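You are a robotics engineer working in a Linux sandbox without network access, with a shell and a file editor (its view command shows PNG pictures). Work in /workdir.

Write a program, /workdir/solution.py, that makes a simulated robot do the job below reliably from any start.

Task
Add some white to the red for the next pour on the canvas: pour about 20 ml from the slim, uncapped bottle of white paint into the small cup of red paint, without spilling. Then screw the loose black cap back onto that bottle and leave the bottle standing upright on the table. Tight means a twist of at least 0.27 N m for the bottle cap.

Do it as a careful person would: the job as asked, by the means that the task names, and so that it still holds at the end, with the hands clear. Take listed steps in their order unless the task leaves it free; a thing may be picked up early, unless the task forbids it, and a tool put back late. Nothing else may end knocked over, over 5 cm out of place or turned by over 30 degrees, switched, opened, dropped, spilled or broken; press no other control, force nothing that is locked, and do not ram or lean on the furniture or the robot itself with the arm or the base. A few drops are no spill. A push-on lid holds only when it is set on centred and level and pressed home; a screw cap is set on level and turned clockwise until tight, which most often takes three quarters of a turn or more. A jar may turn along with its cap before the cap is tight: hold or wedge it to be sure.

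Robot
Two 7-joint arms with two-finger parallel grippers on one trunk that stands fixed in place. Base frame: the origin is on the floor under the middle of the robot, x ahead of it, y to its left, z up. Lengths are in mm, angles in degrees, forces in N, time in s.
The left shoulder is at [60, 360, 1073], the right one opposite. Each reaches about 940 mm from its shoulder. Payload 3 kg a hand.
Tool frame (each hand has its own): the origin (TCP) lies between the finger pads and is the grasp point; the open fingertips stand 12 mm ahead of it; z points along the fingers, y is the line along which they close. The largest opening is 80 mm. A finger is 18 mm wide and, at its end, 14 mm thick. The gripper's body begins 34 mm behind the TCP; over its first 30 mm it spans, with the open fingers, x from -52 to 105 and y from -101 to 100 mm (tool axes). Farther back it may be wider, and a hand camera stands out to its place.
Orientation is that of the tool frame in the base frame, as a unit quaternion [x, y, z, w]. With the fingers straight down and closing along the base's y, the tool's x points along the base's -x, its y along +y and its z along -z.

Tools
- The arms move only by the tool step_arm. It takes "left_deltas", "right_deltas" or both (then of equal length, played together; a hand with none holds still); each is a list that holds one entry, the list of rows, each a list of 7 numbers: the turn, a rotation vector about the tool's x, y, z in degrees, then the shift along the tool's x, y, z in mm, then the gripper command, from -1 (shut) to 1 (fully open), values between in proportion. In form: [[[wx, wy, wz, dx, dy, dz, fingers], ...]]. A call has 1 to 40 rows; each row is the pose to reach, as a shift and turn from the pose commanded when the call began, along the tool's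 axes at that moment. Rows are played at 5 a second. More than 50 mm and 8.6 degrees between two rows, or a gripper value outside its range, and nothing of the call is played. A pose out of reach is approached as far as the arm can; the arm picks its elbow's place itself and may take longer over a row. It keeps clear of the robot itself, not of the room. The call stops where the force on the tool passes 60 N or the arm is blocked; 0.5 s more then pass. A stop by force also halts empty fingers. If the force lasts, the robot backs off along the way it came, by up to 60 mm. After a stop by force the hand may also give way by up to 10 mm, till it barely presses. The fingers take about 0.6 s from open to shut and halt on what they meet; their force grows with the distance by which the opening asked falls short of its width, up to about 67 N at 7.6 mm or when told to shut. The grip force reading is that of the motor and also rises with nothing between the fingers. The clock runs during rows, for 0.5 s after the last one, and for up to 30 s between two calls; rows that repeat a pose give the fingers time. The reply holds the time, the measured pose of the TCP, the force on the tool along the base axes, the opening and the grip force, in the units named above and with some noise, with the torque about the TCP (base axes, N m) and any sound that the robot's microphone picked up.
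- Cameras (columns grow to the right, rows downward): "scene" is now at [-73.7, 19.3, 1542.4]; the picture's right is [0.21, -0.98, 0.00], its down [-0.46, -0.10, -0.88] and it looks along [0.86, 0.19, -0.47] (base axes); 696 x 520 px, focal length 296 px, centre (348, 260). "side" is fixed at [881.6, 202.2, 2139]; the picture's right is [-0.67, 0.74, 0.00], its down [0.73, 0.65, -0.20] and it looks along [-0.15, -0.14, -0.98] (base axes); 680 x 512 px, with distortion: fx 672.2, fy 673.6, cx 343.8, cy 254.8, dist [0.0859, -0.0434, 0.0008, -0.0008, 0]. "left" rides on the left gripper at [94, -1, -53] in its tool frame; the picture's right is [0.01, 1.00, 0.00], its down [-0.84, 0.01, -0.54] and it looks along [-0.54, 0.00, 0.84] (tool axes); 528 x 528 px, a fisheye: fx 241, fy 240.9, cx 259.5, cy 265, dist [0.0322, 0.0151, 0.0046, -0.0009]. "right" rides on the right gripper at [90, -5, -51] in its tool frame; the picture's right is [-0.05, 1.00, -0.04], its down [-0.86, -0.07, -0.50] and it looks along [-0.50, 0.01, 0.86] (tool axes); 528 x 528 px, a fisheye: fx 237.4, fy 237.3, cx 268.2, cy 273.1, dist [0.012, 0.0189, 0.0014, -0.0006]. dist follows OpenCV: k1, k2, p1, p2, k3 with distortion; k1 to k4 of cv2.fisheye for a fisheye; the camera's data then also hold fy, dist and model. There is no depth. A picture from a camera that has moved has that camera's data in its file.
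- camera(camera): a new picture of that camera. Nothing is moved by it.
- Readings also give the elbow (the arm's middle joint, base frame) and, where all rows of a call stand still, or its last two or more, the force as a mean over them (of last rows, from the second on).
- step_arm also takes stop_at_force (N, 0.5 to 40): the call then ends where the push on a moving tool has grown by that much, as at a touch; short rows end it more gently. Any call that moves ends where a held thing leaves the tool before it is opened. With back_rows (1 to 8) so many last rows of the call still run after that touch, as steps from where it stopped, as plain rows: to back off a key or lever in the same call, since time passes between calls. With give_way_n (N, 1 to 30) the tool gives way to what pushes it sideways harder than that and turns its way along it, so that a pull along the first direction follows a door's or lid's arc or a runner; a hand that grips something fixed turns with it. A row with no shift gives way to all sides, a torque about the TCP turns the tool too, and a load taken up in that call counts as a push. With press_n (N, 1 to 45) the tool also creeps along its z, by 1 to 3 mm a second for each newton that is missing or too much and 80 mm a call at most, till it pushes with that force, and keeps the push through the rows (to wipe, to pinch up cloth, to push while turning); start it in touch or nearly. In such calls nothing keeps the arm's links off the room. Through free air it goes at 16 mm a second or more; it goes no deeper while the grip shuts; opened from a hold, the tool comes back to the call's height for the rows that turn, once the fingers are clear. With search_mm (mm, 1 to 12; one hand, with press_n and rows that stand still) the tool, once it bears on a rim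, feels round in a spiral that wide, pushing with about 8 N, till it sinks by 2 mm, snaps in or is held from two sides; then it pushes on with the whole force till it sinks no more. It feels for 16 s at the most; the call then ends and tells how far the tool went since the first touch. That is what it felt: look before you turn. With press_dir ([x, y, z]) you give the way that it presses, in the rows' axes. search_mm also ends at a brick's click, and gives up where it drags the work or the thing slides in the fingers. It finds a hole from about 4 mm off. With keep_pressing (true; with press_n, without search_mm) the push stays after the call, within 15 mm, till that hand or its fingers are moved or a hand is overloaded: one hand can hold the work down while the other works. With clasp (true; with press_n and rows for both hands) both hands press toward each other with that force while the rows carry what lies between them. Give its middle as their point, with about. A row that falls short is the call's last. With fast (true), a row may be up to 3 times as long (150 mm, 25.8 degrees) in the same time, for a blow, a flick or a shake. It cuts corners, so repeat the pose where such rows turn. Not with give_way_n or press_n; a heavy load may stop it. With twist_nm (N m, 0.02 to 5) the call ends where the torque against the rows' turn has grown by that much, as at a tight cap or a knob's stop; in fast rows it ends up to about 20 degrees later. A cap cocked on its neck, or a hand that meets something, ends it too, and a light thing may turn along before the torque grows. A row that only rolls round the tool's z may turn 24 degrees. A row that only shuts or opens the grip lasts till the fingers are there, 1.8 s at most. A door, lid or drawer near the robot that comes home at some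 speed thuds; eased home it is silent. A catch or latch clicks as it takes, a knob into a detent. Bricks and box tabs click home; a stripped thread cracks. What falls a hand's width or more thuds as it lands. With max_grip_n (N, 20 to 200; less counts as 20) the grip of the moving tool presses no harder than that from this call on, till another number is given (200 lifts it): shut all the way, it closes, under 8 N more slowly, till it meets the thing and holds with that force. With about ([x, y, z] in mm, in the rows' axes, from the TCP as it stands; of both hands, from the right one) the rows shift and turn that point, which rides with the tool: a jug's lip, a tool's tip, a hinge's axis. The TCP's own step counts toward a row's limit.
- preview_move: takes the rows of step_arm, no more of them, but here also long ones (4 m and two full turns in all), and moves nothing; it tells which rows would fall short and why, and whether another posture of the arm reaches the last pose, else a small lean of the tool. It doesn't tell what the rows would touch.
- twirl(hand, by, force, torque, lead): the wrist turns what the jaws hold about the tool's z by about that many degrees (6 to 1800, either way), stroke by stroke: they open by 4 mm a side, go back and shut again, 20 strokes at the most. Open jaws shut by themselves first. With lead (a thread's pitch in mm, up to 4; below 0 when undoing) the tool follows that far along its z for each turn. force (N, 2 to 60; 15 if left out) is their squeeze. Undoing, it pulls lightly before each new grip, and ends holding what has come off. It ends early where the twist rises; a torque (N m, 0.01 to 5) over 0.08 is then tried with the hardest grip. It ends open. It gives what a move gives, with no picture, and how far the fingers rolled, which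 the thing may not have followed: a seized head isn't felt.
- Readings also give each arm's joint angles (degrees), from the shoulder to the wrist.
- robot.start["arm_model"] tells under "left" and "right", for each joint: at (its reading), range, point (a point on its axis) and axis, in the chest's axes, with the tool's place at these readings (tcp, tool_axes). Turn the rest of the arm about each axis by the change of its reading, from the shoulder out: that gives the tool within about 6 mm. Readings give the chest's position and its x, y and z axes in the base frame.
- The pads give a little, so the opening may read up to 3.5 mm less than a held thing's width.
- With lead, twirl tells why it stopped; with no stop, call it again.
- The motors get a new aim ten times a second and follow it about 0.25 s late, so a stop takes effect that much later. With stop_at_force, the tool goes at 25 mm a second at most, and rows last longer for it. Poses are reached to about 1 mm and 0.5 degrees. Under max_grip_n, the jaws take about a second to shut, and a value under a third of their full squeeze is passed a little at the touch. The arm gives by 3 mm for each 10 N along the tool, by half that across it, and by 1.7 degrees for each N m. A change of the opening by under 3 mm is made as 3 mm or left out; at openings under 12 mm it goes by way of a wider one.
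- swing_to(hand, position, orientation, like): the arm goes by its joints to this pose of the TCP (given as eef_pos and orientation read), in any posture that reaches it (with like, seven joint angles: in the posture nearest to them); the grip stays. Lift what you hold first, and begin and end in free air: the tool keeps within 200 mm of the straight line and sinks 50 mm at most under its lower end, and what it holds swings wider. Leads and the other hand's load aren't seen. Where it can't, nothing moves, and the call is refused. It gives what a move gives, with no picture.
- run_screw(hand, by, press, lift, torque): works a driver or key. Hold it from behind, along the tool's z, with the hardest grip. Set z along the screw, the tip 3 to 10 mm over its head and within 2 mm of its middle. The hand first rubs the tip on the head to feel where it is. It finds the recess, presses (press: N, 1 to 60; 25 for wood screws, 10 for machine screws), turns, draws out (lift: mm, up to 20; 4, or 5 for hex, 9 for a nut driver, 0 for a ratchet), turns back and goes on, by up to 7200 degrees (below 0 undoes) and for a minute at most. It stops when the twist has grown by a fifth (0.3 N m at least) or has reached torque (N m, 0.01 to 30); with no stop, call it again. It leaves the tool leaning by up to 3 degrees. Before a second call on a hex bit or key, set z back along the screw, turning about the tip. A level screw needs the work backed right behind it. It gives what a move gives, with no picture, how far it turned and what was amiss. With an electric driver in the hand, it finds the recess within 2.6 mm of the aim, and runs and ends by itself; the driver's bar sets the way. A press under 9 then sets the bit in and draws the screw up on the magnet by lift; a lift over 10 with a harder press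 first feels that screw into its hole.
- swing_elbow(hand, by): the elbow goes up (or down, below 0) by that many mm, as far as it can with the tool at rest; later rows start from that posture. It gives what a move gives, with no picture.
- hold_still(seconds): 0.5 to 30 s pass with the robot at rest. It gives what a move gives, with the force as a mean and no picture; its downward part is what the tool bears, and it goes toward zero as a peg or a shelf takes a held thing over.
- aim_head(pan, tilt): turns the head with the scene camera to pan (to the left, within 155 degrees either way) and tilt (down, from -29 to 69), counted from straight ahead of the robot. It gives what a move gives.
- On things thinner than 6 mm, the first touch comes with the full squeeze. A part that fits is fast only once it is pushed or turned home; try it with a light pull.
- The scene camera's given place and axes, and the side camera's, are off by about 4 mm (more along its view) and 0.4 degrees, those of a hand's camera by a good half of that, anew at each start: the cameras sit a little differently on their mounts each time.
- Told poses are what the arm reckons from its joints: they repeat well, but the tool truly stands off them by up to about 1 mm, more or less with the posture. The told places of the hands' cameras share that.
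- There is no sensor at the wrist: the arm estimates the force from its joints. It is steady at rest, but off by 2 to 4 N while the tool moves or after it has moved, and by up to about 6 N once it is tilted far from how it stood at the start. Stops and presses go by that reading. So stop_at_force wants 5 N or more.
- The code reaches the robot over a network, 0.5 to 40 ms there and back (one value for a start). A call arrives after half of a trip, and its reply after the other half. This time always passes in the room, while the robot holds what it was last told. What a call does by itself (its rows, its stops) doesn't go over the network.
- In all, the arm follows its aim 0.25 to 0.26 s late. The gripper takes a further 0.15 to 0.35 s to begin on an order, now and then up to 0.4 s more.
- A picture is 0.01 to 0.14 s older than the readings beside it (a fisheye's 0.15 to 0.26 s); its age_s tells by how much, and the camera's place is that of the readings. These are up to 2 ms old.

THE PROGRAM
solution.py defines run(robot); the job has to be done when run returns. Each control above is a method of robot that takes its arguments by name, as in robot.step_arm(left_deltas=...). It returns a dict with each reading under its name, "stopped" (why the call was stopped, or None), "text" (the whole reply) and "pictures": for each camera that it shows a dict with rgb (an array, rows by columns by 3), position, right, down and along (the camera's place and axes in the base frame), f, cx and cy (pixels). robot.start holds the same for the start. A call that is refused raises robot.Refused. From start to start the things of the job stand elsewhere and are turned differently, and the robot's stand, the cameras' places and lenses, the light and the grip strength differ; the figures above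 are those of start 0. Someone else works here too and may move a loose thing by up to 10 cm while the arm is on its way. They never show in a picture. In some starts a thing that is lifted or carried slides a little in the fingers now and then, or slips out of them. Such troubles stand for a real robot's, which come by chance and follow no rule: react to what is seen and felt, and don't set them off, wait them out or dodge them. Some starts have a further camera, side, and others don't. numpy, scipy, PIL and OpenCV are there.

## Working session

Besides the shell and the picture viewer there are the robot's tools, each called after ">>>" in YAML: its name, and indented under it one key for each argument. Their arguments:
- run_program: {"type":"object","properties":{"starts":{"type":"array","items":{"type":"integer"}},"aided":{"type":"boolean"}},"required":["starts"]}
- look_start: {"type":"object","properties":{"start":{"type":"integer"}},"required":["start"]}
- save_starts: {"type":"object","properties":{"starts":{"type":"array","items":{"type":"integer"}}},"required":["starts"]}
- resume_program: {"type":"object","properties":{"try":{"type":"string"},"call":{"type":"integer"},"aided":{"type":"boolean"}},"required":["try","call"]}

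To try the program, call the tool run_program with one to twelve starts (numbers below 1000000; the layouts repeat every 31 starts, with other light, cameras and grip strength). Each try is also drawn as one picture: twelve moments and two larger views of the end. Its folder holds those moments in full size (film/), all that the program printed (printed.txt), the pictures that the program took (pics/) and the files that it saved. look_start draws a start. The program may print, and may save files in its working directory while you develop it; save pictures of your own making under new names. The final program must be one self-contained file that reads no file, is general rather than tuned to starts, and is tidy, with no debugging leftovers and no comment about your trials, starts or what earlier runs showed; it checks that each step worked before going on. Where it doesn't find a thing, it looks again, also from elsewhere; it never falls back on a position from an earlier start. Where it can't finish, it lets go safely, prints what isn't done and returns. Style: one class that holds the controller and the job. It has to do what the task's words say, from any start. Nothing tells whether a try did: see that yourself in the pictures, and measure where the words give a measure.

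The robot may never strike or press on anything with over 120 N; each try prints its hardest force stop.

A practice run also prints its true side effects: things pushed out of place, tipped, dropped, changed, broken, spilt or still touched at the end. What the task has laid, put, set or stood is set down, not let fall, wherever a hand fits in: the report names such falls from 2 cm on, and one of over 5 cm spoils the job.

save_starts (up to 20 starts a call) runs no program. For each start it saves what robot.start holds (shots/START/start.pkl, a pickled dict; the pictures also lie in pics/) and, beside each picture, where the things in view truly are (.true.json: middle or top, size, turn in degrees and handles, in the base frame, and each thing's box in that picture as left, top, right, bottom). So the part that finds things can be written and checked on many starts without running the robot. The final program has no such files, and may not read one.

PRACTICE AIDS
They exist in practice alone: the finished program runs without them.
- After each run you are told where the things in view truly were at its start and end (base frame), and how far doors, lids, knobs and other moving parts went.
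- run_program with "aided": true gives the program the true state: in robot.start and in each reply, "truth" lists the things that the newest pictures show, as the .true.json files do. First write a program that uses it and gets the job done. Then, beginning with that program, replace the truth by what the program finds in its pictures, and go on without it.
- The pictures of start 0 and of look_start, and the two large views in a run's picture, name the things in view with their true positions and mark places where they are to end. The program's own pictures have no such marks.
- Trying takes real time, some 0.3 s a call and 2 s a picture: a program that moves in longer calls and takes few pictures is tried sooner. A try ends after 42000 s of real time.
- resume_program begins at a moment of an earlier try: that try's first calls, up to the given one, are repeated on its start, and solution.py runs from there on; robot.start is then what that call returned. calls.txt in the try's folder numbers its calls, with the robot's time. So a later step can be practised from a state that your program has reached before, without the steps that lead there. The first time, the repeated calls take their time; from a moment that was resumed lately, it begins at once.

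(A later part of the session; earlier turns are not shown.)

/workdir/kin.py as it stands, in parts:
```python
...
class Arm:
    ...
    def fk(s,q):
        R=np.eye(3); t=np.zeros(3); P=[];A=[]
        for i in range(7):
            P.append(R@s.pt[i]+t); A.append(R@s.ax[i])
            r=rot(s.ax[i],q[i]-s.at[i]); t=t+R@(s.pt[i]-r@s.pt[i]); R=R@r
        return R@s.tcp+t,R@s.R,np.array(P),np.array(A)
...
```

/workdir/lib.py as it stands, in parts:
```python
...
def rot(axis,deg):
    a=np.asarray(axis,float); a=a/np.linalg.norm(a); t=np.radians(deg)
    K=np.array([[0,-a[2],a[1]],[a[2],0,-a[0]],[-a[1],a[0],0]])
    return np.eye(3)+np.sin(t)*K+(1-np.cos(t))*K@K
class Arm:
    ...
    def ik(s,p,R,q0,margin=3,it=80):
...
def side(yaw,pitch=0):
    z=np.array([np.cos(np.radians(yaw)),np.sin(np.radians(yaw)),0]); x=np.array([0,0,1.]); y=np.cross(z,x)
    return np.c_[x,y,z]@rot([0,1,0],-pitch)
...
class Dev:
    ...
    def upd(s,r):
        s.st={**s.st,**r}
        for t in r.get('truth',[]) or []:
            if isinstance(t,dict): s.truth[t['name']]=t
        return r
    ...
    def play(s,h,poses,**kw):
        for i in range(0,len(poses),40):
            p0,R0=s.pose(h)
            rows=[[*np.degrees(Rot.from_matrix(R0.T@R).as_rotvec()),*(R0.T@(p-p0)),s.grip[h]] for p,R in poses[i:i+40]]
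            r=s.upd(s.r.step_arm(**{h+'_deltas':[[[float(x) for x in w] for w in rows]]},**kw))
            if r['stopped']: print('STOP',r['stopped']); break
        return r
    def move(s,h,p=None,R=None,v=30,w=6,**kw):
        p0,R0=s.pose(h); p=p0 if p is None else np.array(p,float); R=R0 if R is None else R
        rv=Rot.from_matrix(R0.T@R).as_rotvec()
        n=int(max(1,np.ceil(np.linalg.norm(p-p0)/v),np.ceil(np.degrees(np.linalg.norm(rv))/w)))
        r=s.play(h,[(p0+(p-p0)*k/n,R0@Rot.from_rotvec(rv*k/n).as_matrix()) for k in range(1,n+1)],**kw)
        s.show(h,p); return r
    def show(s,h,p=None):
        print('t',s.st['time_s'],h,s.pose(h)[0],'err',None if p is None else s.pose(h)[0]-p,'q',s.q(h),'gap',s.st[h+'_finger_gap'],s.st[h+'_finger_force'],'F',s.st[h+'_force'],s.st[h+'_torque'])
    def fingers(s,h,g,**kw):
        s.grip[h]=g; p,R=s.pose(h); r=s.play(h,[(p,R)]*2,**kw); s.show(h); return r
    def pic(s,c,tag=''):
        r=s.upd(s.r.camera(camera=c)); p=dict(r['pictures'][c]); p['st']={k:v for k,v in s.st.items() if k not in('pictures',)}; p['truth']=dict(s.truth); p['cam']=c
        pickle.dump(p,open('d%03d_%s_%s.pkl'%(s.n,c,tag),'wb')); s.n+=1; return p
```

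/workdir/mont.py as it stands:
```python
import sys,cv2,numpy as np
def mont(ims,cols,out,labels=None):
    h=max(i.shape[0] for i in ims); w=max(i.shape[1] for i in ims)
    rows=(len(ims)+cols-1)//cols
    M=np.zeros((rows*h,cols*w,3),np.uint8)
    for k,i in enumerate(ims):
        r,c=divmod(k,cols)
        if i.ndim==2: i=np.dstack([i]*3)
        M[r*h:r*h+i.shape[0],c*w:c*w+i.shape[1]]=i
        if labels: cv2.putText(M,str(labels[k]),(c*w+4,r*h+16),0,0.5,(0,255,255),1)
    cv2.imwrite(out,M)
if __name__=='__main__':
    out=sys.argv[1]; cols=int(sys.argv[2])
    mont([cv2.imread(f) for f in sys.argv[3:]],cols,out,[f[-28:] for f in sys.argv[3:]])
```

View /workdir/runs/004_start22/film.png

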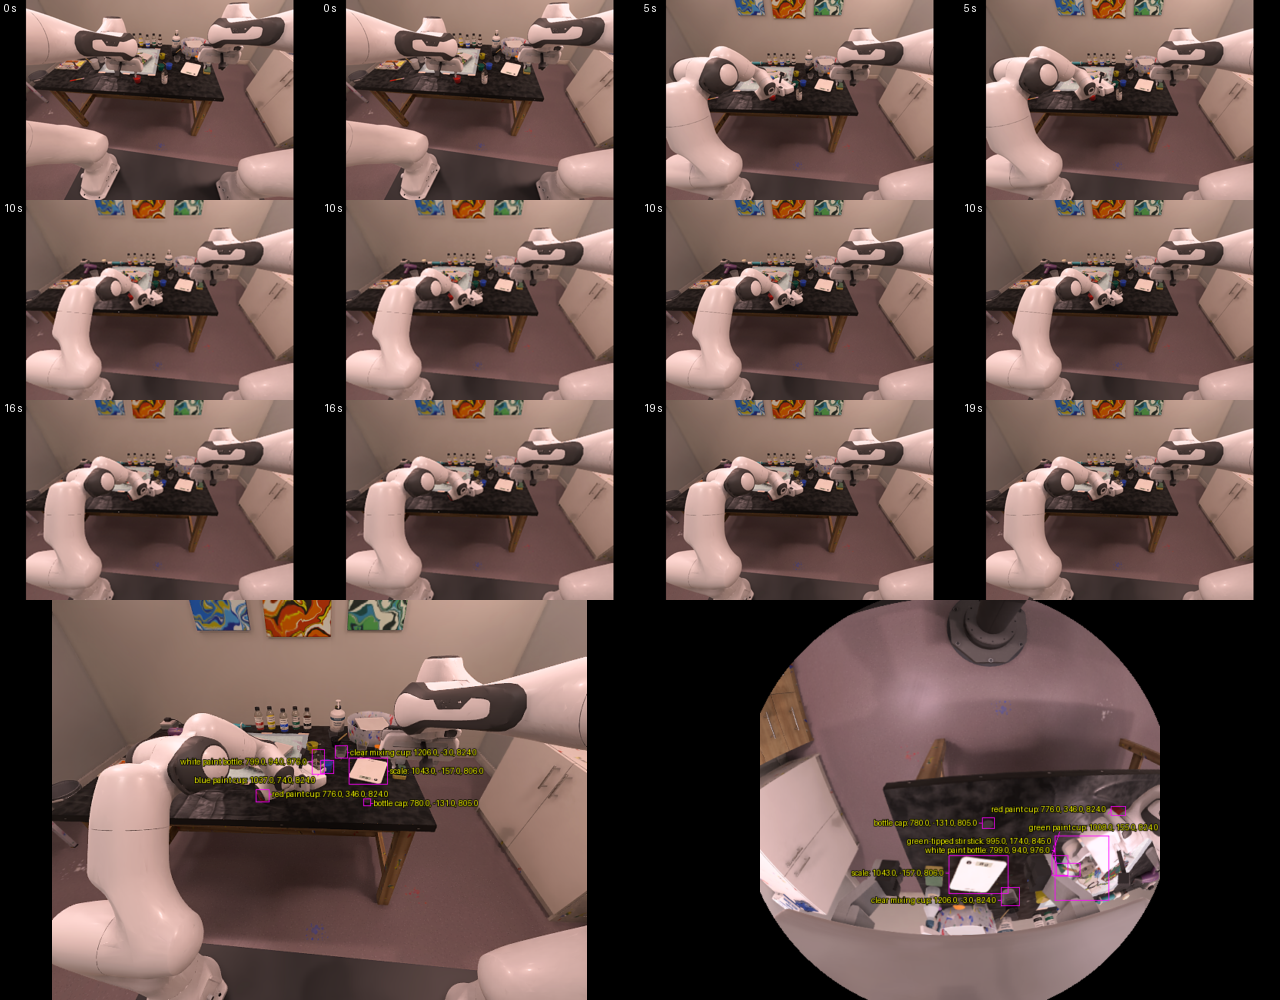

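```bash
cd /workdir; python3 mont.py v/a.png 3 runs/004_start22/pics/{003_left,006_left,008_left,011_left,018_left,013_side}.png
```

```text
(no output)
```

View /workdir/v/a.png

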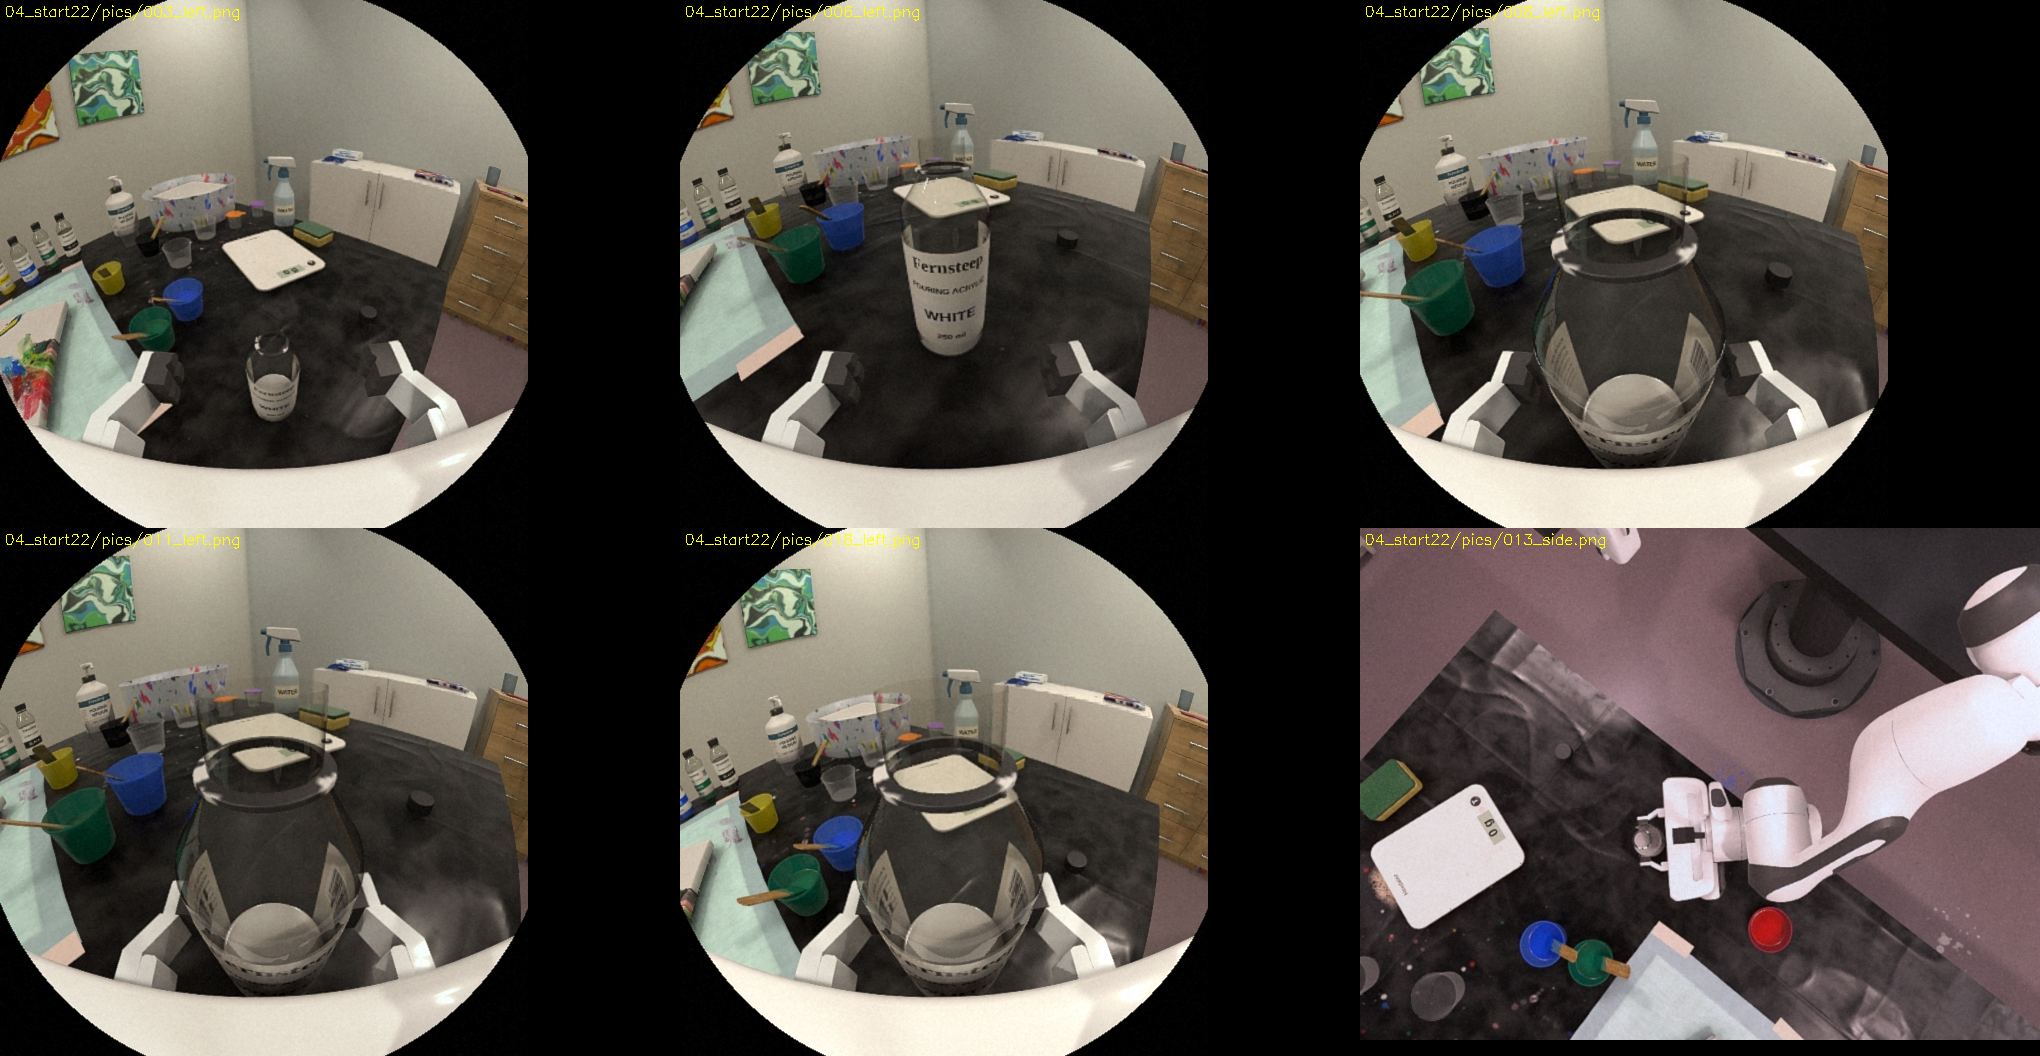

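```bash
cd /workdir; cat > e2.py <<'E'
def run(robot):
    d=Dev(robot); print(robot.start.keys())
    c=np.array([776,346.]); z=797
    Rr=side(55,20); pr=np.array([700,200,900.])
    q=d.arm['right'].ik(pr+[0,0,80],Rr,[0,45,15,100,135,55,-90]); print(q)
    d.upd(robot.swing_to(hand='right',position=[650,-120,1000],orientation=list(Rot.from_matrix(Rr).as_quat()),like=list(q))); d.show('right')
    R0=side(-45); az=10; u=np.array([np.cos(np.radians(az)),np.sin(np.radians(az)),0]); ax=np.cross([0,0,1],u)
    lip=np.array([79.5,0,0])+R0.T@u*13
    def pose(t):
        R=rot(ax,t)@R0; h=np.interp(t,[0,45,70,85,100],[250,150,100,80,75]); back=np.interp(t,[0,60,100],[80,12,12])
        return np.r_[c,z+h]-u*back-R@lip,R
    d.move('left',*pose(0),v=20)
    d.play('left',[pose(t) for t in range(3,61,3)]); d.show('left'); d.pic('left','60')
    d.move('right',pr,Rr)
    d.pic('right','60')
    t0=60
    for t in [70,76,80,82,84,86,88,90,92,94,96]:
        d.play('left',[pose(x) for x in np.linspace(t0,t,6)[1:]]); t0=t; d.show('left'); d.pic('left',str(t)); d.pic('right',str(t))
        r=d.upd(robot.hold_still(seconds=3)); print(t,r['left_mean force'],[l for l in r['text'].split('\n') if not l.startswith(('left','right','chest','head'))]); print(d.truth['red paint cup'],d.truth['white paint bottle'])
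    d.play('left',[pose(t) for t in range(92,0,-4)]); d.pic('right','end');d.pic('left','end')
E
cat lib.py e2.py > solution.py
```

```text
(no output)
```

>>> resume_program:
  try: "004_start22"
  call: 15
  aided: true

```text
start 22: the program crashed; ended at 66 s after 35 calls; force stops 0; side effects: bottle white tipped; bottle white is still touched; picture: runs/005_start22/film.png
truly, at the start (base frame, mm): white paint bottle middle [799.0, 94.0, 874.0], turned -133.0 degrees; red paint cup middle [776.0, 346.0, 824.0], turned 155.0 degrees; bottle cap middle [780.0, -131.0, 805.0], turned -71.0 degrees
truly, at the end (base frame, mm): white paint bottle middle [688.0, 331.0, 883.0], turned -95.0 degrees; red paint cup middle [776.0, 346.0, 824.0], turned 155.0 degrees; green-tipped stir stick middle [995.0, 174.0, 845.0], turned 124.0 degrees; green paint cup middle [1008.0, 155.0, 824.0], turned -78.0 degrees; blue-tipped stir stick middle [1027.0, 93.0, 843.0], turned 117.0 degrees; bottle cap middle [780.0, -131.0, 805.0], turned -71.0 degrees; blue paint cup middle [1037.0, 74.0, 824.0], turned -139.0 degrees
truly, parts that move: scale tare button slides from 0 (shut) to 2 (open) mm: -0 at the start, -0 to -0 on the way, -0 at the end
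aint bottle', 'centre': [688.0, 331.0, 883.0], 'size': [54.0, 54.0, 153.0], 'yaw': -95.0, 'tilt': 78, 'foot_top_z': [831.0, 935.0]}
t 54.1 left [684.3 329.9 882.3] err None q [ 27.2  38.3 -41.5 111.6  90.2  76.7 118.7] gap 51.4 41.8 F [0.9, -1.6, -1.8] [-0.24, -0.33, 0.12]
84 [0.82, -1.57, -1.79] ['time_s: 57.7']
{'name': 'red paint cup', 'centre': [776.0, 346.0, 824.0], 'size': [70.0, 70.0, 52.0], 'yaw': 155.0, 'tilt': 0, 'foot_top_z': [797.0, 850.0]} {'name': 'white paint bottle', 'centre': [688.0, 331.0, 883.0], 'size': [54.0, 54.0, 153.0], 'yaw': -95.0, 'tilt': 78, 'foot_top_z': [831.0, 935.0]}
t 58.4 left [684.3 329.9 882.3] err None q [ 27.2  38.3 -41.5 111.6  90.2  76.7 118.7] gap 51.4 41.4 F [0.8, -1.6, -1.7] [-0.23, -0.33, 0.13]
86 [0.8, -1.55, -1.79] ['time_s: 61.9']
{'name': 'red paint cup', 'centre': [776.0, 346.0, 824.0], 'size': [70.0, 70.0, 52.0], 'yaw': 155.0, 'tilt': 0, 'foot_top_z': [797.0, 850.0]} {'name': 'white paint bottle', 'centre': [688.0, 331.0, 883.0], 'size': [54.0, 54.0, 153.0], 'yaw': -95.0, 'tilt': 78, 'foot_top_z': [831.0, 935.0]}
t 62.6 left [684.3 329.9 882.3] err None q [ 27.2  38.3 -41.5 111.6  90.2  76.7 118.7] gap 51.4 41.4 F [0.7, -1.6, -1.8] [-0.26, -0.33, 0.15]
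88 [0.78, -1.59, -1.81] ['time_s: 66.2']
{'name': 'red paint cup', 'centre': [776.0, 346.0, 824.0], 'size': [70.0, 70.0, 52.0], 'yaw': 155.0, 'tilt': 0, 'foot_top_z': [797.0, 850.0]} {'name': 'white paint bottle', 'centre': [688.0, 331.0, 883.0], 'size': [54.0, 54.0, 153.0], 'yaw': -95.0, 'tilt': 78, 'foot_top_z': [831.0, 935.0]}
Traceback (most recent call last):
  File "solution.py", line 88, in run
    d.play('left',[pose(x) for x in np.linspace(t0,t,6)[1:]]); t0=t; d.show('left'); d.pic('left',str(t)); d.pic('right',str(t))
    ~~~~~~^^^^^^^^^^^^^^^^^^^^^^^^^^^^^^^^^^^^^^^^^^^^^^^^^^^
  File "solution.py", line 55, in play
    r=s.upd(s.r.step_arm(**{h+'_deltas':[[[float(x) for x in w] for w in rows]]},**kw))
            ~~~~~~~~~~~~^^^^^^^^^^^^^^^^^^^^^^^^^^^^^^^^^^^^^^^^^^^^^^^^^^^^^^^^^^^^^^
Refused: row 1 steps farther than a row can; nothing moved
```

```bash
cd /workdir; grep -v "^{" runs/005_start22/printed.txt | cut -c1-300 | head -20; ls runs/005_start22/pics | grep png | tr '\n' ' '; cat > pk.py <<'E'
import sys,pickle,cv2,glob
from mont import mont
out=sys.argv[1]; cols=int(sys.argv[2]); sc=float(sys.argv[3])
ims=[cv2.resize(pickle.load(open(f,'rb'))['rgb'][:,:,::-1],None,fx=sc,fy=sc,interpolation=cv2.INTER_AREA if sc<1 else cv2.INTER_CUBIC) for f in sys.argv[4:]]
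mont(ims,cols,out,[f.split('/')[-2].split('_')[1]+' '+f.split('/')[-1][:-4] for f in sys.argv[4:]])
E
python3 pk.py v/a.png 2 1 runs/005_start22/d00[0167]*
```

```text
dict_keys(['stopped', 'text', 'time_s', 'left_eef_pos', 'left_orientation', 'left_force', 'left_mean force', 'left_torque', 'left_finger_gap', 'left_finger_force', 'left_joint angles', 'left_elbow', 'right_eef_pos', 'right_orientation', 'right_force', 'right_mean force', 'right_torque', 'right_finge
[ 14.1  65.3  49.5  52.8 152.3  -7.8 -18. ]
t 22.6 right [ 650.1 -119.7 1000.3] err None q [-52.4  48.   80.3 118.4 116.6   5.3   9. ] gap 80.0 0.0 F [-1.5, -1.0, -0.8] [0.09, -0.23, -0.24]
t 25.9 left [683.6 329.  968.9] err [-0.8 -0.9  1.4] q [-19.8  21.7   9.2 127.8 118.6  70.8  24.9] gap 51.4 41.0 F [-0.1, -2.5, -1.1] [-0.06, -0.41, 0.01]
t 30.4 left [689.5 331.2 888.2] err None q [-14.   28.2   6.7 116.5  85.5  51.5  96.9] gap 51.4 41.4 F [-3.0, -3.1, -0.3] [0.15, -0.44, 0.55]
t 33.4 right [699.2 199.6 899.9] err [-0.8 -0.4 -0.1] q [ 17.   66.8  42.   58.6 139.9   2.1  -1.5] gap 80.0 0.0 F [-1.1, -0.7, -0.4] [0.02, -0.14, -0.37]
t 34.9 left [686.4 330.5 882.4] err None q [-12.9  29.2   5.4 114.8  78.7  53.1 110. ] gap 51.4 41.4 F [0.0, -2.3, -0.7] [0.01, -0.35, 0.3]
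70 [0.03, -2.33, -0.82] ['time_s: 38.5']
t 40.0 left [685.4 329.8 882. ] err None q [-12.6  30.1   4.4 112.9  74.1  56.1 118.3] gap 51.4 41.0 F [-0.9, -1.4, -0.9] [-0.1, -0.59, 0.39]
76 [-0.96, -1.47, -0.86] ['time_s: 43.5']
t 45.0 left [684.2 329.3 882.6] err None q [ 27.2  38.3 -41.6 111.6  90.2  76.7 118.8] gap 51.4 41.3 F [0.7, -1.8, -2.0] [-0.22, -0.32, 0.17]
80 [0.72, -1.65, -1.79] ['time_s: 48.6']
t 49.9 left [684.3 329.9 882.3] err None q [ 27.2  38.3 -41.5 111.6  90.2  76.7 118.7] gap 51.4 41.5 F [0.7, -1.7, -1.8] [-0.24, -0.34, 0.14]
82 [0.78, -1.61, -1.79] ['time_s: 53.4']
t 54.1 left [684.3 329.9 882.3] err None q [ 27.2  38.3 -41.5 111.6  90.2  76.7 118.7] gap 51.4 41.8 F [0.9, -1.6, -1.8] [-0.24, -0.33, 0.12]
84 [0.82, -1.57, -1.79] ['time_s: 57.7']
t 58.4 left [684.3 329.9 882.3] err None q [ 27.2  38.3 -41.5 111.6  90.2  76.7 118.7] gap 51.4 41.4 F [0.8, -1.6, -1.7] [-0.23, -0.33, 0.13]
86 [0.8, -1.55, -1.79] ['time_s: 61.9']
t 62.6 left [684.3 329.9 882.3] err None q [ 27.2  38.3 -41.5 111.6  90.2  76.7 118.7] gap 51.4 41.4 F [0.7, -1.6, -1.8] [-0.26, -0.33, 0.15]
88 [0.78, -1.59, -1.81] ['time_s: 66.2']
024_left.png 027_right.png 029_left.png 030_right.png 034_left.png 035_right.png 039_left.png 040_right.png 044_left.png 045_right.png 049_left.png 050_right.png 053_left.png 054_right.png 058_left.png 059_right.png 
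```

View /workdir/v/a.png

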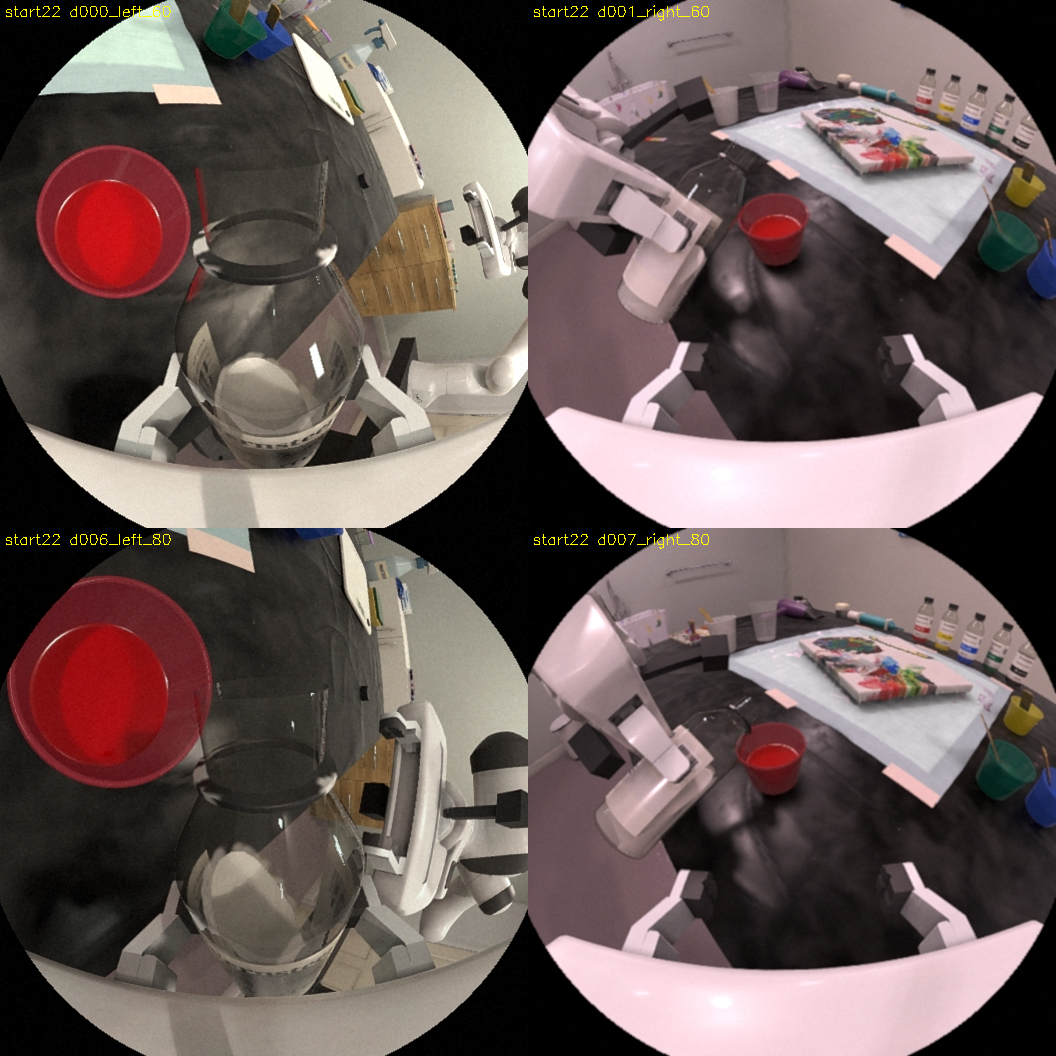

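```bash
cd /workdir; cat > k2.py <<'E'
from kin import *
np.set_printoptions(precision=0,suppress=True,linewidth=200)
s=pickle.load(open('shots/0/start.pkl','rb'))
L=Arm(s['arm_model']['left'],np.array(s['chest position']))
z=800
for c in [(776,346),(903,112),(885,422),(869,-4),(675,129)]:
  c=np.array(c,float); rad=np.degrees(np.arctan2(c[1]-360,c[0]-60))
  for rel in (-25,-45,25,45,60):
    for phi in (-90,-70,-55,55,70,90):
        psi=rad+rel; R0=side(psi); az=psi+phi
        u=np.array([np.cos(np.radians(az)),np.sin(np.radians(az)),0]); ax=np.cross([0,0,1],u)
        lip=np.array([79.5,0,0])+R0.T@u*13
        def pose(t):
            R=rot(ax,t)@R0; h=np.interp(t,[0,45,70,85,100],[250,160,115,100,90]); back=np.interp(t,[0,60,100],[80,12,12])
            return np.r_[c,z+h]-u*back-R@lip,R
        q=np.array([-rad+rel*.3,40,0,100,-np.sign(rel)*130,55,0]); m=99;ok=True
        for t in range(0,106,5):
            q2=L.ik(*pose(t),q)
            if q2 is None: ok=False;break
            q=q2; m=min(m,(q-L.lim[:,0]).min(),(L.lim[:,1]-q).min())
        print(c,rel,phi,'ok' if ok else 'fail@%d'%t,'margin %.0f'%m,q,'wrist z',L.fk(q)[2][4][2].round())
E
python3 k2.py | grep -v fail
```

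```text
[776. 346.] -25 -90 ok margin 24 [ -1.  41. -13. 104. 140.  66. -76.] wrist z 1000.0
[776. 346.] -25 -55 ok margin 3 [ 41.  47. -47.  97. 161.   3. -50.] wrist z 1076.0
[776. 346.] -25 90 ok margin 12 [-26.  34.  28. 120. 148.  57. 107.] wrist z 1011.0
[776. 346.] -45 -90 ok margin 46 [-12.  49.  -4.  88. 114.  73. -65.] wrist z 991.0
[776. 346.] -45 -70 ok margin 33 [ -0.  37.  -8. 100. 131.  38. -68.] wrist z 1057.0
[776. 346.] -45 -55 ok margin 24 [ 14.  37. -19.  96. 140.  12. -60.] wrist z 1087.0
[776. 346.] -45 90 ok margin 3 [-56.  49.  54. 118. 106.  45. 116.] wrist z 1010.0
[776. 346.] 25 -90 ok margin 12 [  28.   34.  -28.  120. -148.   57. -107.] wrist z 1011.0
[776. 346.] 25 -70 ok margin 14 [  24.   28.  -21.  117. -103.   47. -140.] wrist z 1060.0
[776. 346.] 25 -55 ok margin 16 [  18.   28.  -11.  111.  -70.   54. -159.] wrist z 1083.0
[776. 346.] 25 55 ok margin 3 [ -38.   47.   47.   97. -161.    3.   50.] wrist z 1076.0
[776. 346.] 25 90 ok margin 24 [   3.   41.   13.  104. -140.   66.   76.] wrist z 1000.0
[776. 346.] 45 -90 ok margin 41 [  25.   32.  -18.  120. -119.   66. -125.] wrist z 1006.0
[776. 346.] 45 -70 ok margin 44 [  18.   31.   -6.  111.  -82.   68. -147.] wrist z 1054.0
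[776. 346.] 45 -55 ok margin 47 [  12.   34.    1.   99.  -58.   76. -155.] wrist z 1088.0
[776. 346.] 45 55 ok margin 24 [ -12.   37.   19.   96. -140.   12.   60.] wrist z 1087.0
[776. 346.] 45 70 ok margin 33 [   3.   37.    8.  100. -131.   38.   68.] wrist z 1057.0
[776. 346.] 45 90 ok margin 46 [  14.   49.    4.   88. -114.   72.   65.] wrist z 991.0
[776. 346.] 60 -90 ok margin 56 [  24.   35.  -11.  115. -101.   77. -134.] wrist z 1000.0
[776. 346.] 60 -70 ok margin 55 [  16.   37.    0.  100.  -69.   83. -149.] wrist z 1053.0
[776. 346.] 60 -55 ok margin 56 [  11.   42.    6.   85.  -50.   92. -151.] wrist z 1092.0
[776. 346.] 60 55 ok margin 50 [   1.   37.    6.   96. -114.   19.   51.] wrist z 1078.0
[776. 346.] 60 70 ok margin 46 [  11.   41.    1.   94. -109.   46.   60.] wrist z 1049.0
[776. 346.] 60 90 ok margin 37 [ 20.  58.  -3.  72. -97.  79.  57.] wrist z 982.0
[903. 112.] -25 -90 ok margin 17 [ 11.  74.  -9.  43. 131.  44. -55.] wrist z 980.0
[903. 112.] -25 -70 ok margin 24 [ 27.  69. -26.  49. 140.  10. -43.] wrist z 1030.0
[903. 112.] -25 -55 ok margin 27 [ 43.  72. -45.  67.  69.   4.  54.] wrist z 968.0
[903. 112.] -25 90 ok margin 5 [ -4.  58.  32.  77. 136.  36. 114.] wrist z 1010.0
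[903. 112.] -45 -55 ok margin 22 [ 28.  70. -26.  53.  82.  11.  12.] wrist z 1001.0
[903. 112.] 25 -90 ok margin 19 [  37.   58.  -32.   77. -136.   36. -114.] wrist z 1010.0
[903. 112.] 25 -70 ok margin 19 [  30.   51.  -15.   78.  -87.   43. -161.] wrist z 1038.0
[903. 112.] 25 -55 ok margin 20 [  24.   55.   -1.   66.  -64.   63. -178.] wrist z 1063.0
[903. 112.] 25 55 ok margin 27 [-10.  72.  45.  67. -69.   4. -54.] wrist z 968.0
[903. 112.] 25 70 ok margin 24 [   6.   69.   26.   49. -140.   10.   43.] wrist z 1030.0
[903. 112.] 25 90 ok margin 17 [  21.   74.    9.   43. -131.   44.   55.] wrist z 980.0
[903. 112.] 45 -90 ok margin 43 [  33.   54.  -17.   80. -111.   54. -140.] wrist z 995.0
[903. 112.] 45 -70 ok margin 42 [  26.   57.   -0.   66.  -79.   71. -166.] wrist z 1032.0
[903. 112.] 45 55 ok margin 21 [  5.  70.  26.  53. -82.  11. -12.] wrist z 1001.0
[903. 112.] 60 -90 ok margin 39 [  32.   58.  -10.   74.  -97.   70. -151.] wrist z 984.0
[903. 112.] 60 -70 ok margin 23 [  28.   76.    3.   33.  -72.   92. -175.] wrist z 1021.0
[885. 422.] -25 -90 ok margin 25 [ -5.  59. -15.  71. 139.  55. -64.] wrist z 990.0
[885. 422.] -25 -70 ok margin 9 [ 12.  55. -28.  73. 155.  19. -61.] wrist z 1050.0
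[885. 422.] -25 -55 ok margin 11 [ -0.  58.   2.  65.  97. -22. -13.] wrist z 1031.0
[885. 422.] -25 90 ok margin 10 [-29.  50.  31.  93. 141.  43. 109.] wrist z 1011.0
[885. 422.] -45 -70 ok margin 34 [ -5.  56.  -8.  68. 119.  30. -50.] wrist z 1038.0
[885. 422.] -45 -55 ok margin 39 [  6.  56. -16.  69. 102.   6. -18.] wrist z 1037.0
[885. 422.] 25 -90 ok margin 16 [  20.   50.  -32.   93. -141.   43. -109.] wrist z 1011.0
[885. 422.] 25 -70 ok margin 17 [  14.   44.  -20.   92.  -92.   42. -153.] wrist z 1048.0
[885. 422.] 25 -55 ok margin 18 [   7.   44.   -6.   84.  -64.   58. -171.] wrist z 1071.0
[885. 422.] 25 55 ok margin 11 [ -8.  58.  -2.  65. -97. -22.  13.] wrist z 1031.0
[885. 422.] 25 70 ok margin 9 [ -20.   55.   28.   73. -155.   19.   61.] wrist z 1050.0
[885. 422.] 25 90 ok margin 25 [  -4.   59.   15.   71. -139.   55.   64.] wrist z 990.0
[885. 422.] 45 -90 ok margin 45 [  16.   47.  -19.   95. -114.   57. -133.] wrist z 1000.0
[885. 422.] 45 -70 ok margin 46 [   8.   47.   -3.   83.  -79.   69. -159.] wrist z 1041.0
[885. 422.] 45 -55 ok margin 42 [   4.   55.    6.   64.  -60.   85. -167.] wrist z 1076.0
[885. 422.] 45 55 ok margin 39 [ -15.   56.   16.   69. -102.    6.   18.] wrist z 1037.0
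[885. 422.] 45 70 ok margin 34 [  -3.   56.    8.   68. -119.   30.   50.] wrist z 1038.0
[885. 422.] 60 -90 ok margin 48 [  14.   49.  -11.   89.  -99.   71. -144.] wrist z 991.0
[885. 422.] 60 -70 ok margin 43 [   8.   56.    2.   67.  -71.   88. -161.] wrist z 1038.0
[869.  -4.] -25 -70 ok margin 27 [ 34.  72. -24.  43. 134.   8. -37.] wrist z 1022.0
[869.  -4.] -25 -55 ok margin 24 [ 51.  75. -47.  64.  67.   6.  57.] wrist z 967.0
[869.  -4.] -25 90 ok margin 4 [  5.  60.  31.  74. 135.  35. 115.] wrist z 1010.0
[869.  -4.] 25 -90 ok margin 20 [  44.   60.  -31.   74. -135.   35. -115.] wrist z 1010.0
[869.  -4.] 25 -70 ok margin 20 [  36.   53.  -14.   75.  -87.   43. -163.] wrist z 1037.0
[869.  -4.] 25 -55 ok margin 21 [  31.   57.   -1.   62.  -64.   64. -179.] wrist z 1061.0
[869.  -4.] 25 55 ok margin 24 [ -2.  75.  47.  64. -67.   6. -57.] wrist z 967.0
[869.  -4.] 25 70 ok margin 27 [  15.   72.   24.   43. -134.    8.   37.] wrist z 1022.0
[869.  -4.] 45 -90 ok margin 42 [  40.   56.  -17.   78. -110.   54. -141.] wrist z 994.0
[869.  -4.] 45 -70 ok margin 39 [  33.   60.    0.   62.  -79.   71. -168.] wrist z 1030.0
[869.  -4.] 60 -90 ok margin 38 [  39.   60.  -10.   71.  -97.   70. -152.] wrist z 983.0
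[675. 129.] -25 -90 ok margin 26 [ 16.  34. -11. 116. 138.  71. -80.] wrist z 1003.0
[675. 129.] -25 -55 ok margin 3 [ 74.  45. -58. 112. 161.  10. -46.] wrist z 1072.0
[675. 129.] -25 90 ok margin 11 [ -5.  26.  25. 133. 150.  64. 107.] wrist z 1011.0
[675. 129.] -45 -90 ok margin 50 [  6.  41.  -4. 103. 114.  76. -71.] wrist z 996.0
[675. 129.] -45 -70 ok margin 31 [ 17.  28.  -7. 113. 133.  42. -75.] wrist z 1062.0
[675. 129.] -45 -55 ok margin 14 [ 32.  28. -18. 110. 150.  15. -74.] wrist z 1098.0
[675. 129.] -45 90 ok margin 3 [-30.  33.  43. 130. 114.  60. 116.] wrist z 1010.0
[675. 129.] 25 -90 ok margin 11 [  46.   26.  -25.  133. -150.   64. -107.] wrist z 1011.0
[675. 129.] 25 -70 ok margin 13 [  43.   20.  -18.  129. -107.   51. -136.] wrist z 1063.0
[675. 129.] 25 -55 ok margin 16 [  39.   20.  -11.  123.  -74.   54. -154.] wrist z 1089.0
[675. 129.] 25 55 ok margin 3 [ -33.   45.   58.  112. -161.   10.   46.] wrist z 1072.0
[675. 129.] 25 90 ok margin 26 [  25.   34.   11.  116. -138.   71.   80.] wrist z 1003.0
[675. 129.] 45 -90 ok margin 39 [  45.   26.  -16.  131. -121.   71. -121.] wrist z 1007.0
[675. 129.] 45 -70 ok margin 36 [  39.   24.   -6.  123.  -83.   68. -142.] wrist z 1058.0
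[675. 129.] 45 -55 ok margin 36 [  34.   25.   -1.  113.  -57.   73. -151.] wrist z 1092.0
[675. 129.] 45 55 ok margin 14 [   9.   28.   18.  110. -150.   15.   74.] wrist z 1098.0
[675. 129.] 45 70 ok margin 31 [  24.   28.    7.  113. -133.   42.   75.] wrist z 1063.0
[675. 129.] 45 90 ok margin 48 [  35.   41.    4.  103. -114.   76.   71.] wrist z 996.0
[675. 129.] 60 -90 ok margin 44 [  45.   29.  -10.  126. -101.   80. -129.] wrist z 1003.0
[675. 129.] 60 -70 ok margin 44 [  38.   29.   -0.  113.  -69.   82. -143.] wrist z 1057.0
[675. 129.] 60 -55 ok margin 45 [  32.   32.    4.  101.  -48.   87. -146.] wrist z 1095.0
[675. 129.] 60 55 ok margin 41 [  22.   28.    5.  108. -123.   22.   62.] wrist z 1089.0
[675. 129.] 60 70 ok margin 52 [  32.   32.    1.  107. -112.   48.   66.] wrist z 1056.0
[675. 129.] 60 90 ok margin 47 [ 41.  48.  -2.  90. -97.  81.  64.] wrist z 990.0
```

```bash
cd /workdir; cat > e3.py <<'E'
def run(robot):
    d=Dev(robot)
    r=d.upd(robot.aim_head(pan=5,tilt=40))
    b=np.array(d.truth['white paint bottle']['centre']); c=np.array(d.truth['red paint cup']['centre'])[:2]; z=d.truth['red paint cup']['foot_top_z'][0]
    rad=lambda c:np.degrees(np.arctan2(c[1]-360,c[0]-60))
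    R=side(rad(b)+35); g=np.r_[b[:2],z+62]; pre=g-R[:,2]*90
    up=pre+[0,0,150]
    d.move('right',[500,-380,1150])
    q=d.arm['left'].ik(up,R,[30,45,0,100,-135,55,-10]); print(q)
    r=d.upd(robot.swing_to(hand='left',position=list(up),orientation=list(Rot.from_matrix(R).as_quat()),like=list(q)))
    d.move('left',pre,R)
    d.pic('left','pre')
    d.move('left',g,R,v=15)
    r=d.fingers('left',-1)
    d.pic('left','held')
    d.move('left',g+[0,0,100],R,v=15)
    psi=rad(c)+40; R0=side(psi); az=psi-65; u=np.array([np.cos(np.radians(az)),np.sin(np.radians(az)),0]); ax=np.cross([0,0,1],u)
    lip=np.array([153-62,0,0])+R0.T@u*13
    def pose(t):
        R=rot(ax,t)@R0; h=np.interp(t,[0,45,70,85,100],[250,160,110,90,85]); back=np.interp(t,[0,60,100],[80,12,12])
        return np.r_[c,z+h]-u*back-R@lip,R
    d.move('left',*pose(0),v=20)
    Rr=side(75,15); pr=np.array([740,170,890.])
    q=d.arm['right'].ik(pr+[0,0,80],Rr,[30,60,0,70,110,40,-30]); print(q)
    d.upd(robot.swing_to(hand='right',position=[700,-100,1000],orientation=list(Rot.from_matrix(Rr).as_quat()),like=list(q))); d.show('right')
    d.play('left',[pose(t) for t in range(3,61,3)]); d.show('left')
    d.move('right',pr,Rr)
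    t0=60
    for t in [70,78,82,84,86,88,90,92,94,96]:
        d.play('left',[pose(x) for x in np.linspace(t0,t,6)[1:]]); t0=t; d.show('left'); d.pic('left',str(t)); d.pic('right',str(t))
        r=d.upd(robot.hold_still(seconds=3)); print(t,r['left_mean force'],[l for l in r['text'].split('\n') if not l.startswith(('left','right','chest','head'))])
    d.play('left',[pose(t) for t in range(92,60,-4)]); d.pic('left','end'); d.pic('right','end'); print(d.truth)
E
cat lib.py e3.py > solution.py
```

```text
(no output)
```

>>> run_program:
  starts: [22]
  aided: true

```text
start 22: the program ran to its end; ended at 80 s after 56 calls; force stops 0; side effects: bottle white tipped; bottle white is still touched; picture: runs/006_start22/film.png
truly, at the start (base frame, mm): white paint bottle middle [799.0, 94.0, 874.0], turned -133.0 degrees; red paint cup middle [776.0, 346.0, 824.0], turned 155.0 degrees; bottle cap middle [780.0, -131.0, 805.0], turned -71.0 degrees
truly, at the end (base frame, mm): white paint bottle middle [698.0, 384.0, 897.0], turned -113.0 degrees; red paint cup middle [776.0, 346.0, 824.0], turned 155.0 degrees; green-tipped stir stick middle [995.0, 174.0, 845.0], turned 124.0 degrees; green paint cup middle [1008.0, 155.0, 824.0], turned -78.0 degrees; blue-tipped stir stick middle [1027.0, 93.0, 843.0], turned 117.0 degrees; bottle cap middle [780.0, -131.0, 805.0], turned -71.0 degrees; blue paint cup middle [1037.0, 74.0, 824.0], turned -139.0 degrees; scale tare button middle [945.0, -186.0, 817.0], slid to -0.0 (shut 0.0, open 2.0)
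truly, parts that move: scale tare button slides from 0 (shut) to 2 (open) mm: -0 at the start, -0 to -0 on the way, -0 at the end
.0]
92 [0.72, -2.46, -0.19] ['time_s: 67.5']
t 69.1 left [684.3 391.  903.7] err None q [  23.1   28.8  -14.3  115.9  -80.6   56.4 -135.4] gap 51.4 41.1 F [-0.4, -2.4, -1.2] [0.41, 0.16, -0.31]
94 [-0.41, -2.33, -1.25] ['time_s: 72.6']
t 74.1 left [685.3 390.5 905.9] err None q [  23.1   29.   -14.1  115.2  -79.4   57.6 -138.4] gap 51.4 41.1 F [-0.7, -1.1, -1.6] [0.46, 0.14, -0.31]
96 [-0.63, -1.1, -1.56] ['time_s: 77.7']
{'white paint bottle': {'name': 'white paint bottle', 'centre': [698.0, 384.0, 897.0], 'size': [54.0, 54.0, 153.0], 'yaw': -113.0, 'tilt': 64, 'foot_top_z': [837.0, 957.0]}, 'red paint cup': {'name': 'red paint cup', 'centre': [776.0, 346.0, 824.0], 'size': [70.0, 70.0, 52.0], 'yaw': 155.0, 'tilt': 0, 'foot_top_z': [797.0, 850.0]}, 'bottle cap': {'name': 'bottle cap', 'centre': [780.0, -131.0, 805.0], 'size': [31.0, 31.0, 16.0], 'yaw': -71.0, 'tilt': 0, 'foot_top_z': [797.0, 813.0]}, 'green-tipped stir stick': {'name': 'green-tipped stir stick', 'centre': [995.0, 174.0, 845.0], 'size': [126.0, 21.0, 2.0], 'yaw': 124.0, 'tilt': 43, 'foot_top_z': [801.0, 889.0]}, 'blue-tipped stir stick': {'name': 'blue-tipped stir stick', 'centre': [1027.0, 93.0, 843.0], 'size': [120.0, 18.0, 2.0], 'yaw': 117.0, 'tilt': 43, 'foot_top_z': [801.0, 885.0]}, 'green paint cup': {'name': 'green paint cup', 'centre': [1008.0, 155.0, 824.0], 'size': [70.0, 70.0, 52.0], 'yaw': -78.0, 'tilt': 0, 'foot_top_z': [797.0, 850.0]}, 'blue paint cup': {'name': 'blue paint cup', 'centre': [1037.0, 74.0, 824.0], 'size': [70.0, 70.0, 52.0], 'yaw': -139.0, 'tilt': 0, 'foot_top_z': [797.0, 850.0]}, 'scale tare button': {'name': 'scale tare button', 'centre': [945.0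, -186.0, 817.0], 'handles': [[945.0, -186.0, 818.0]], 'moves': 'slides', 'axis': [0.0, 0.0, -1.0], 'now': -0.0, 'shut_open': [0.0, 2.0]}, 'scale': {'name': 'scale', 'centre': [1043.0, -157.0, 806.0], 'size': [170.0, 220.0, 18.0], 'yaw': -106.0, 'tilt': 0, 'foot_top_z': [797.0, 815.0]}, 'clear mixing cup': {'name': 'clear mixing cup', 'centre': [1206.0, -3.0, 824.0], 'size': [70.0, 70.0, 52.0], 'yaw': -48.0, 'tilt': 0, 'foot_top_z': [797.0, 850.0]}, 'yellow-tipped stir stick': {'name': 'yellow-tipped stir stick', 'centre': [1220.0, 176.0, 846.0], 'size': [129.0, 21.0, 2.0], 'yaw': 170.0, 'tilt': 43, 'foot_top_z': [801.0, 891.0]}, 'sponge': {'name': 'sponge', 'centre': [1030.0, -317.0, 814.0], 'corners': [[1078.0, -292.0, 801.0], [989.0, -282.0, 801.0], [982.0, -342.0, 801.0], [1071.0, -352.0, 827.0]], 'top_z': 829.0}}
```

```bash
cd /workdir; grep -v "^{" runs/006_start22/printed.txt | cut -c1-200 | head -24;  python3 pk.py v/a.png 4 0.9 runs/006_start22/d*left_{70,82,84,86,88,90,92,94,96,end}.pkl runs/006_start22/d*right_{90,96}.pkl
```

```text
t 2.8 right [ 499.8 -380.3 1150. ] err [-0.2 -0.3  0. ] q [  4.  -21.6  -5.9 129.4  -2.1  72.   -0.9] gap 80.0 0.2 F [-0.5, 0.0, 0.9] [-0.08, -0.03, -0.11]
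[  36.4   26.9   -2.5  112.  -122.4   63.9  -33. ]
t 8.0 left [712.6  70.1 859.2] err [ 0.4 -0.3  0.2] q [  37.2   45.6   -2.4  105.3 -125.    70.9  -22.3] gap 80.0 0.1 F [-0.7, -3.3, 1.7] [-0.06, 0.4, 0.08]
t 9.7 left [798.4  93.8 859. ] err [-0.6 -0.2  0. ] q [  31.9   53.5   -4.7   89.6 -127.9   62.1  -25.7] gap 80.0 0.0 F [-0.5, -2.0, 0.5] [0.36, 0.12, 0.03]
t 11.6 left [798.5  94.1 859.1] err None q [  31.9   53.5   -4.7   89.6 -127.9   62.1  -25.6] gap 51.6 42.0 F [-0.6, -2.1, 0.6] [0.34, 0.15, 0.05]
t 13.5 left [798.8  94.3 958.8] err [-0.2  0.3 -0.2] q [  32.1   41.5   -5.6   95.1 -126.1   57.6  -31.2] gap 51.6 42.4 F [0.8, -1.5, -1.8] [0.15, 0.16, -0.14]
t 17.2 left [691.7 386.8 954.9] err [-0.8 -0.1 -1.1] q [  25.2   23.8  -15.9  127.7 -124.5   67.   -19.6] gap 51.6 41.7 F [-0.2, -3.9, -1.0] [0.23, 0.41, -0.1]
[ 29.8  52.2   5.6  69.9 101.   39.3  57.6]
t 20.1 right [ 699.8 -100.  1000. ] err None q [ -1.9  25.8  14.3 109.6  93.3  56.9  46.4] gap 80.0 0.0 F [-1.5, -1.2, -1.6] [-0.11, -0.26, -0.19]
t 24.6 left [688.6 388.4 893.3] err None q [  23.7   27.8  -17.   120.6 -101.3   49.   -89.6] gap 51.4 41.6 F [-0.6, -3.0, -0.6] [0.32, 0.21, -0.31]
t 27.2 right [740.4 170.1 891. ] err [0.4 0.1 1. ] q [22.4 62.4 18.5 64.8 95.3 34.9 50.7] gap 80.0 0.0 F [-2.7, -0.2, -0.6] [-0.03, -0.31, -0.48]
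t 28.7 left [684.6 390.9 888.6] err None q [  23.4   28.4  -16.5  119.8  -95.1   49.7 -102.6] gap 51.4 42.0 F [0.2, -1.2, 1.1] [0.11, 0.34, -0.16]
70 [0.14, -1.17, 1.16] ['time_s: 32.2']
t 33.7 left [683.3 391.3 889.8] err None q [  23.5   28.9  -15.9  118.7  -89.9   51.8 -113.9] gap 51.4 41.3 F [-0.6, -2.4, -0.2] [0.18, 0.25, -0.08]
78 [-0.65, -2.23, -0.26] ['time_s: 37.3']
t 38.8 left [682.4 392.2 891.1] err None q [  23.2   28.7  -15.7  118.4  -88.1   52.  -118.9] gap 51.4 41.5 F [0.9, -1.7, -1.0] [0.34, 0.48, 0.02]
82 [0.99, -1.67, -1.12] ['time_s: 42.3']
t 43.8 left [682.8 391.4 892.1] err None q [  23.2   28.9  -15.3  117.7  -86.    52.9 -122. ] gap 51.4 40.8 F [-1.0, -0.6, -0.8] [0.17, 0.38, -0.41]
84 [-1.01, -0.63, -0.79] ['time_s: 47.4']
t 48.9 left [683.3 391.3 893.2] err None q [  23.3   29.   -15.3  117.6  -85.7   53.6 -124.4] gap 51.4 41.3 F [0.0, -2.6, -0.4] [0.33, 0.3, -0.11]
86 [0.02, -2.55, -0.45] ['time_s: 52.4']
t 53.9 left [682.5 391.7 895.8] err None q [  23.    28.7  -15.   117.4  -84.1   53.8 -126.9] gap 51.4 40.6 F [0.2, -1.6, -1.2] [0.33, 0.4, -0.11]
88 [0.26, -1.61, -1.24] ['time_s: 57.5']
t 59.0 left [684.  391.1 898.2] err None q [  23.1   29.   -14.7  116.6  -82.8   55.  -130.2] gap 51.4 40.9 F [0.2, 0.9, -0.8] [0.22, 0.33, -0.15]
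```

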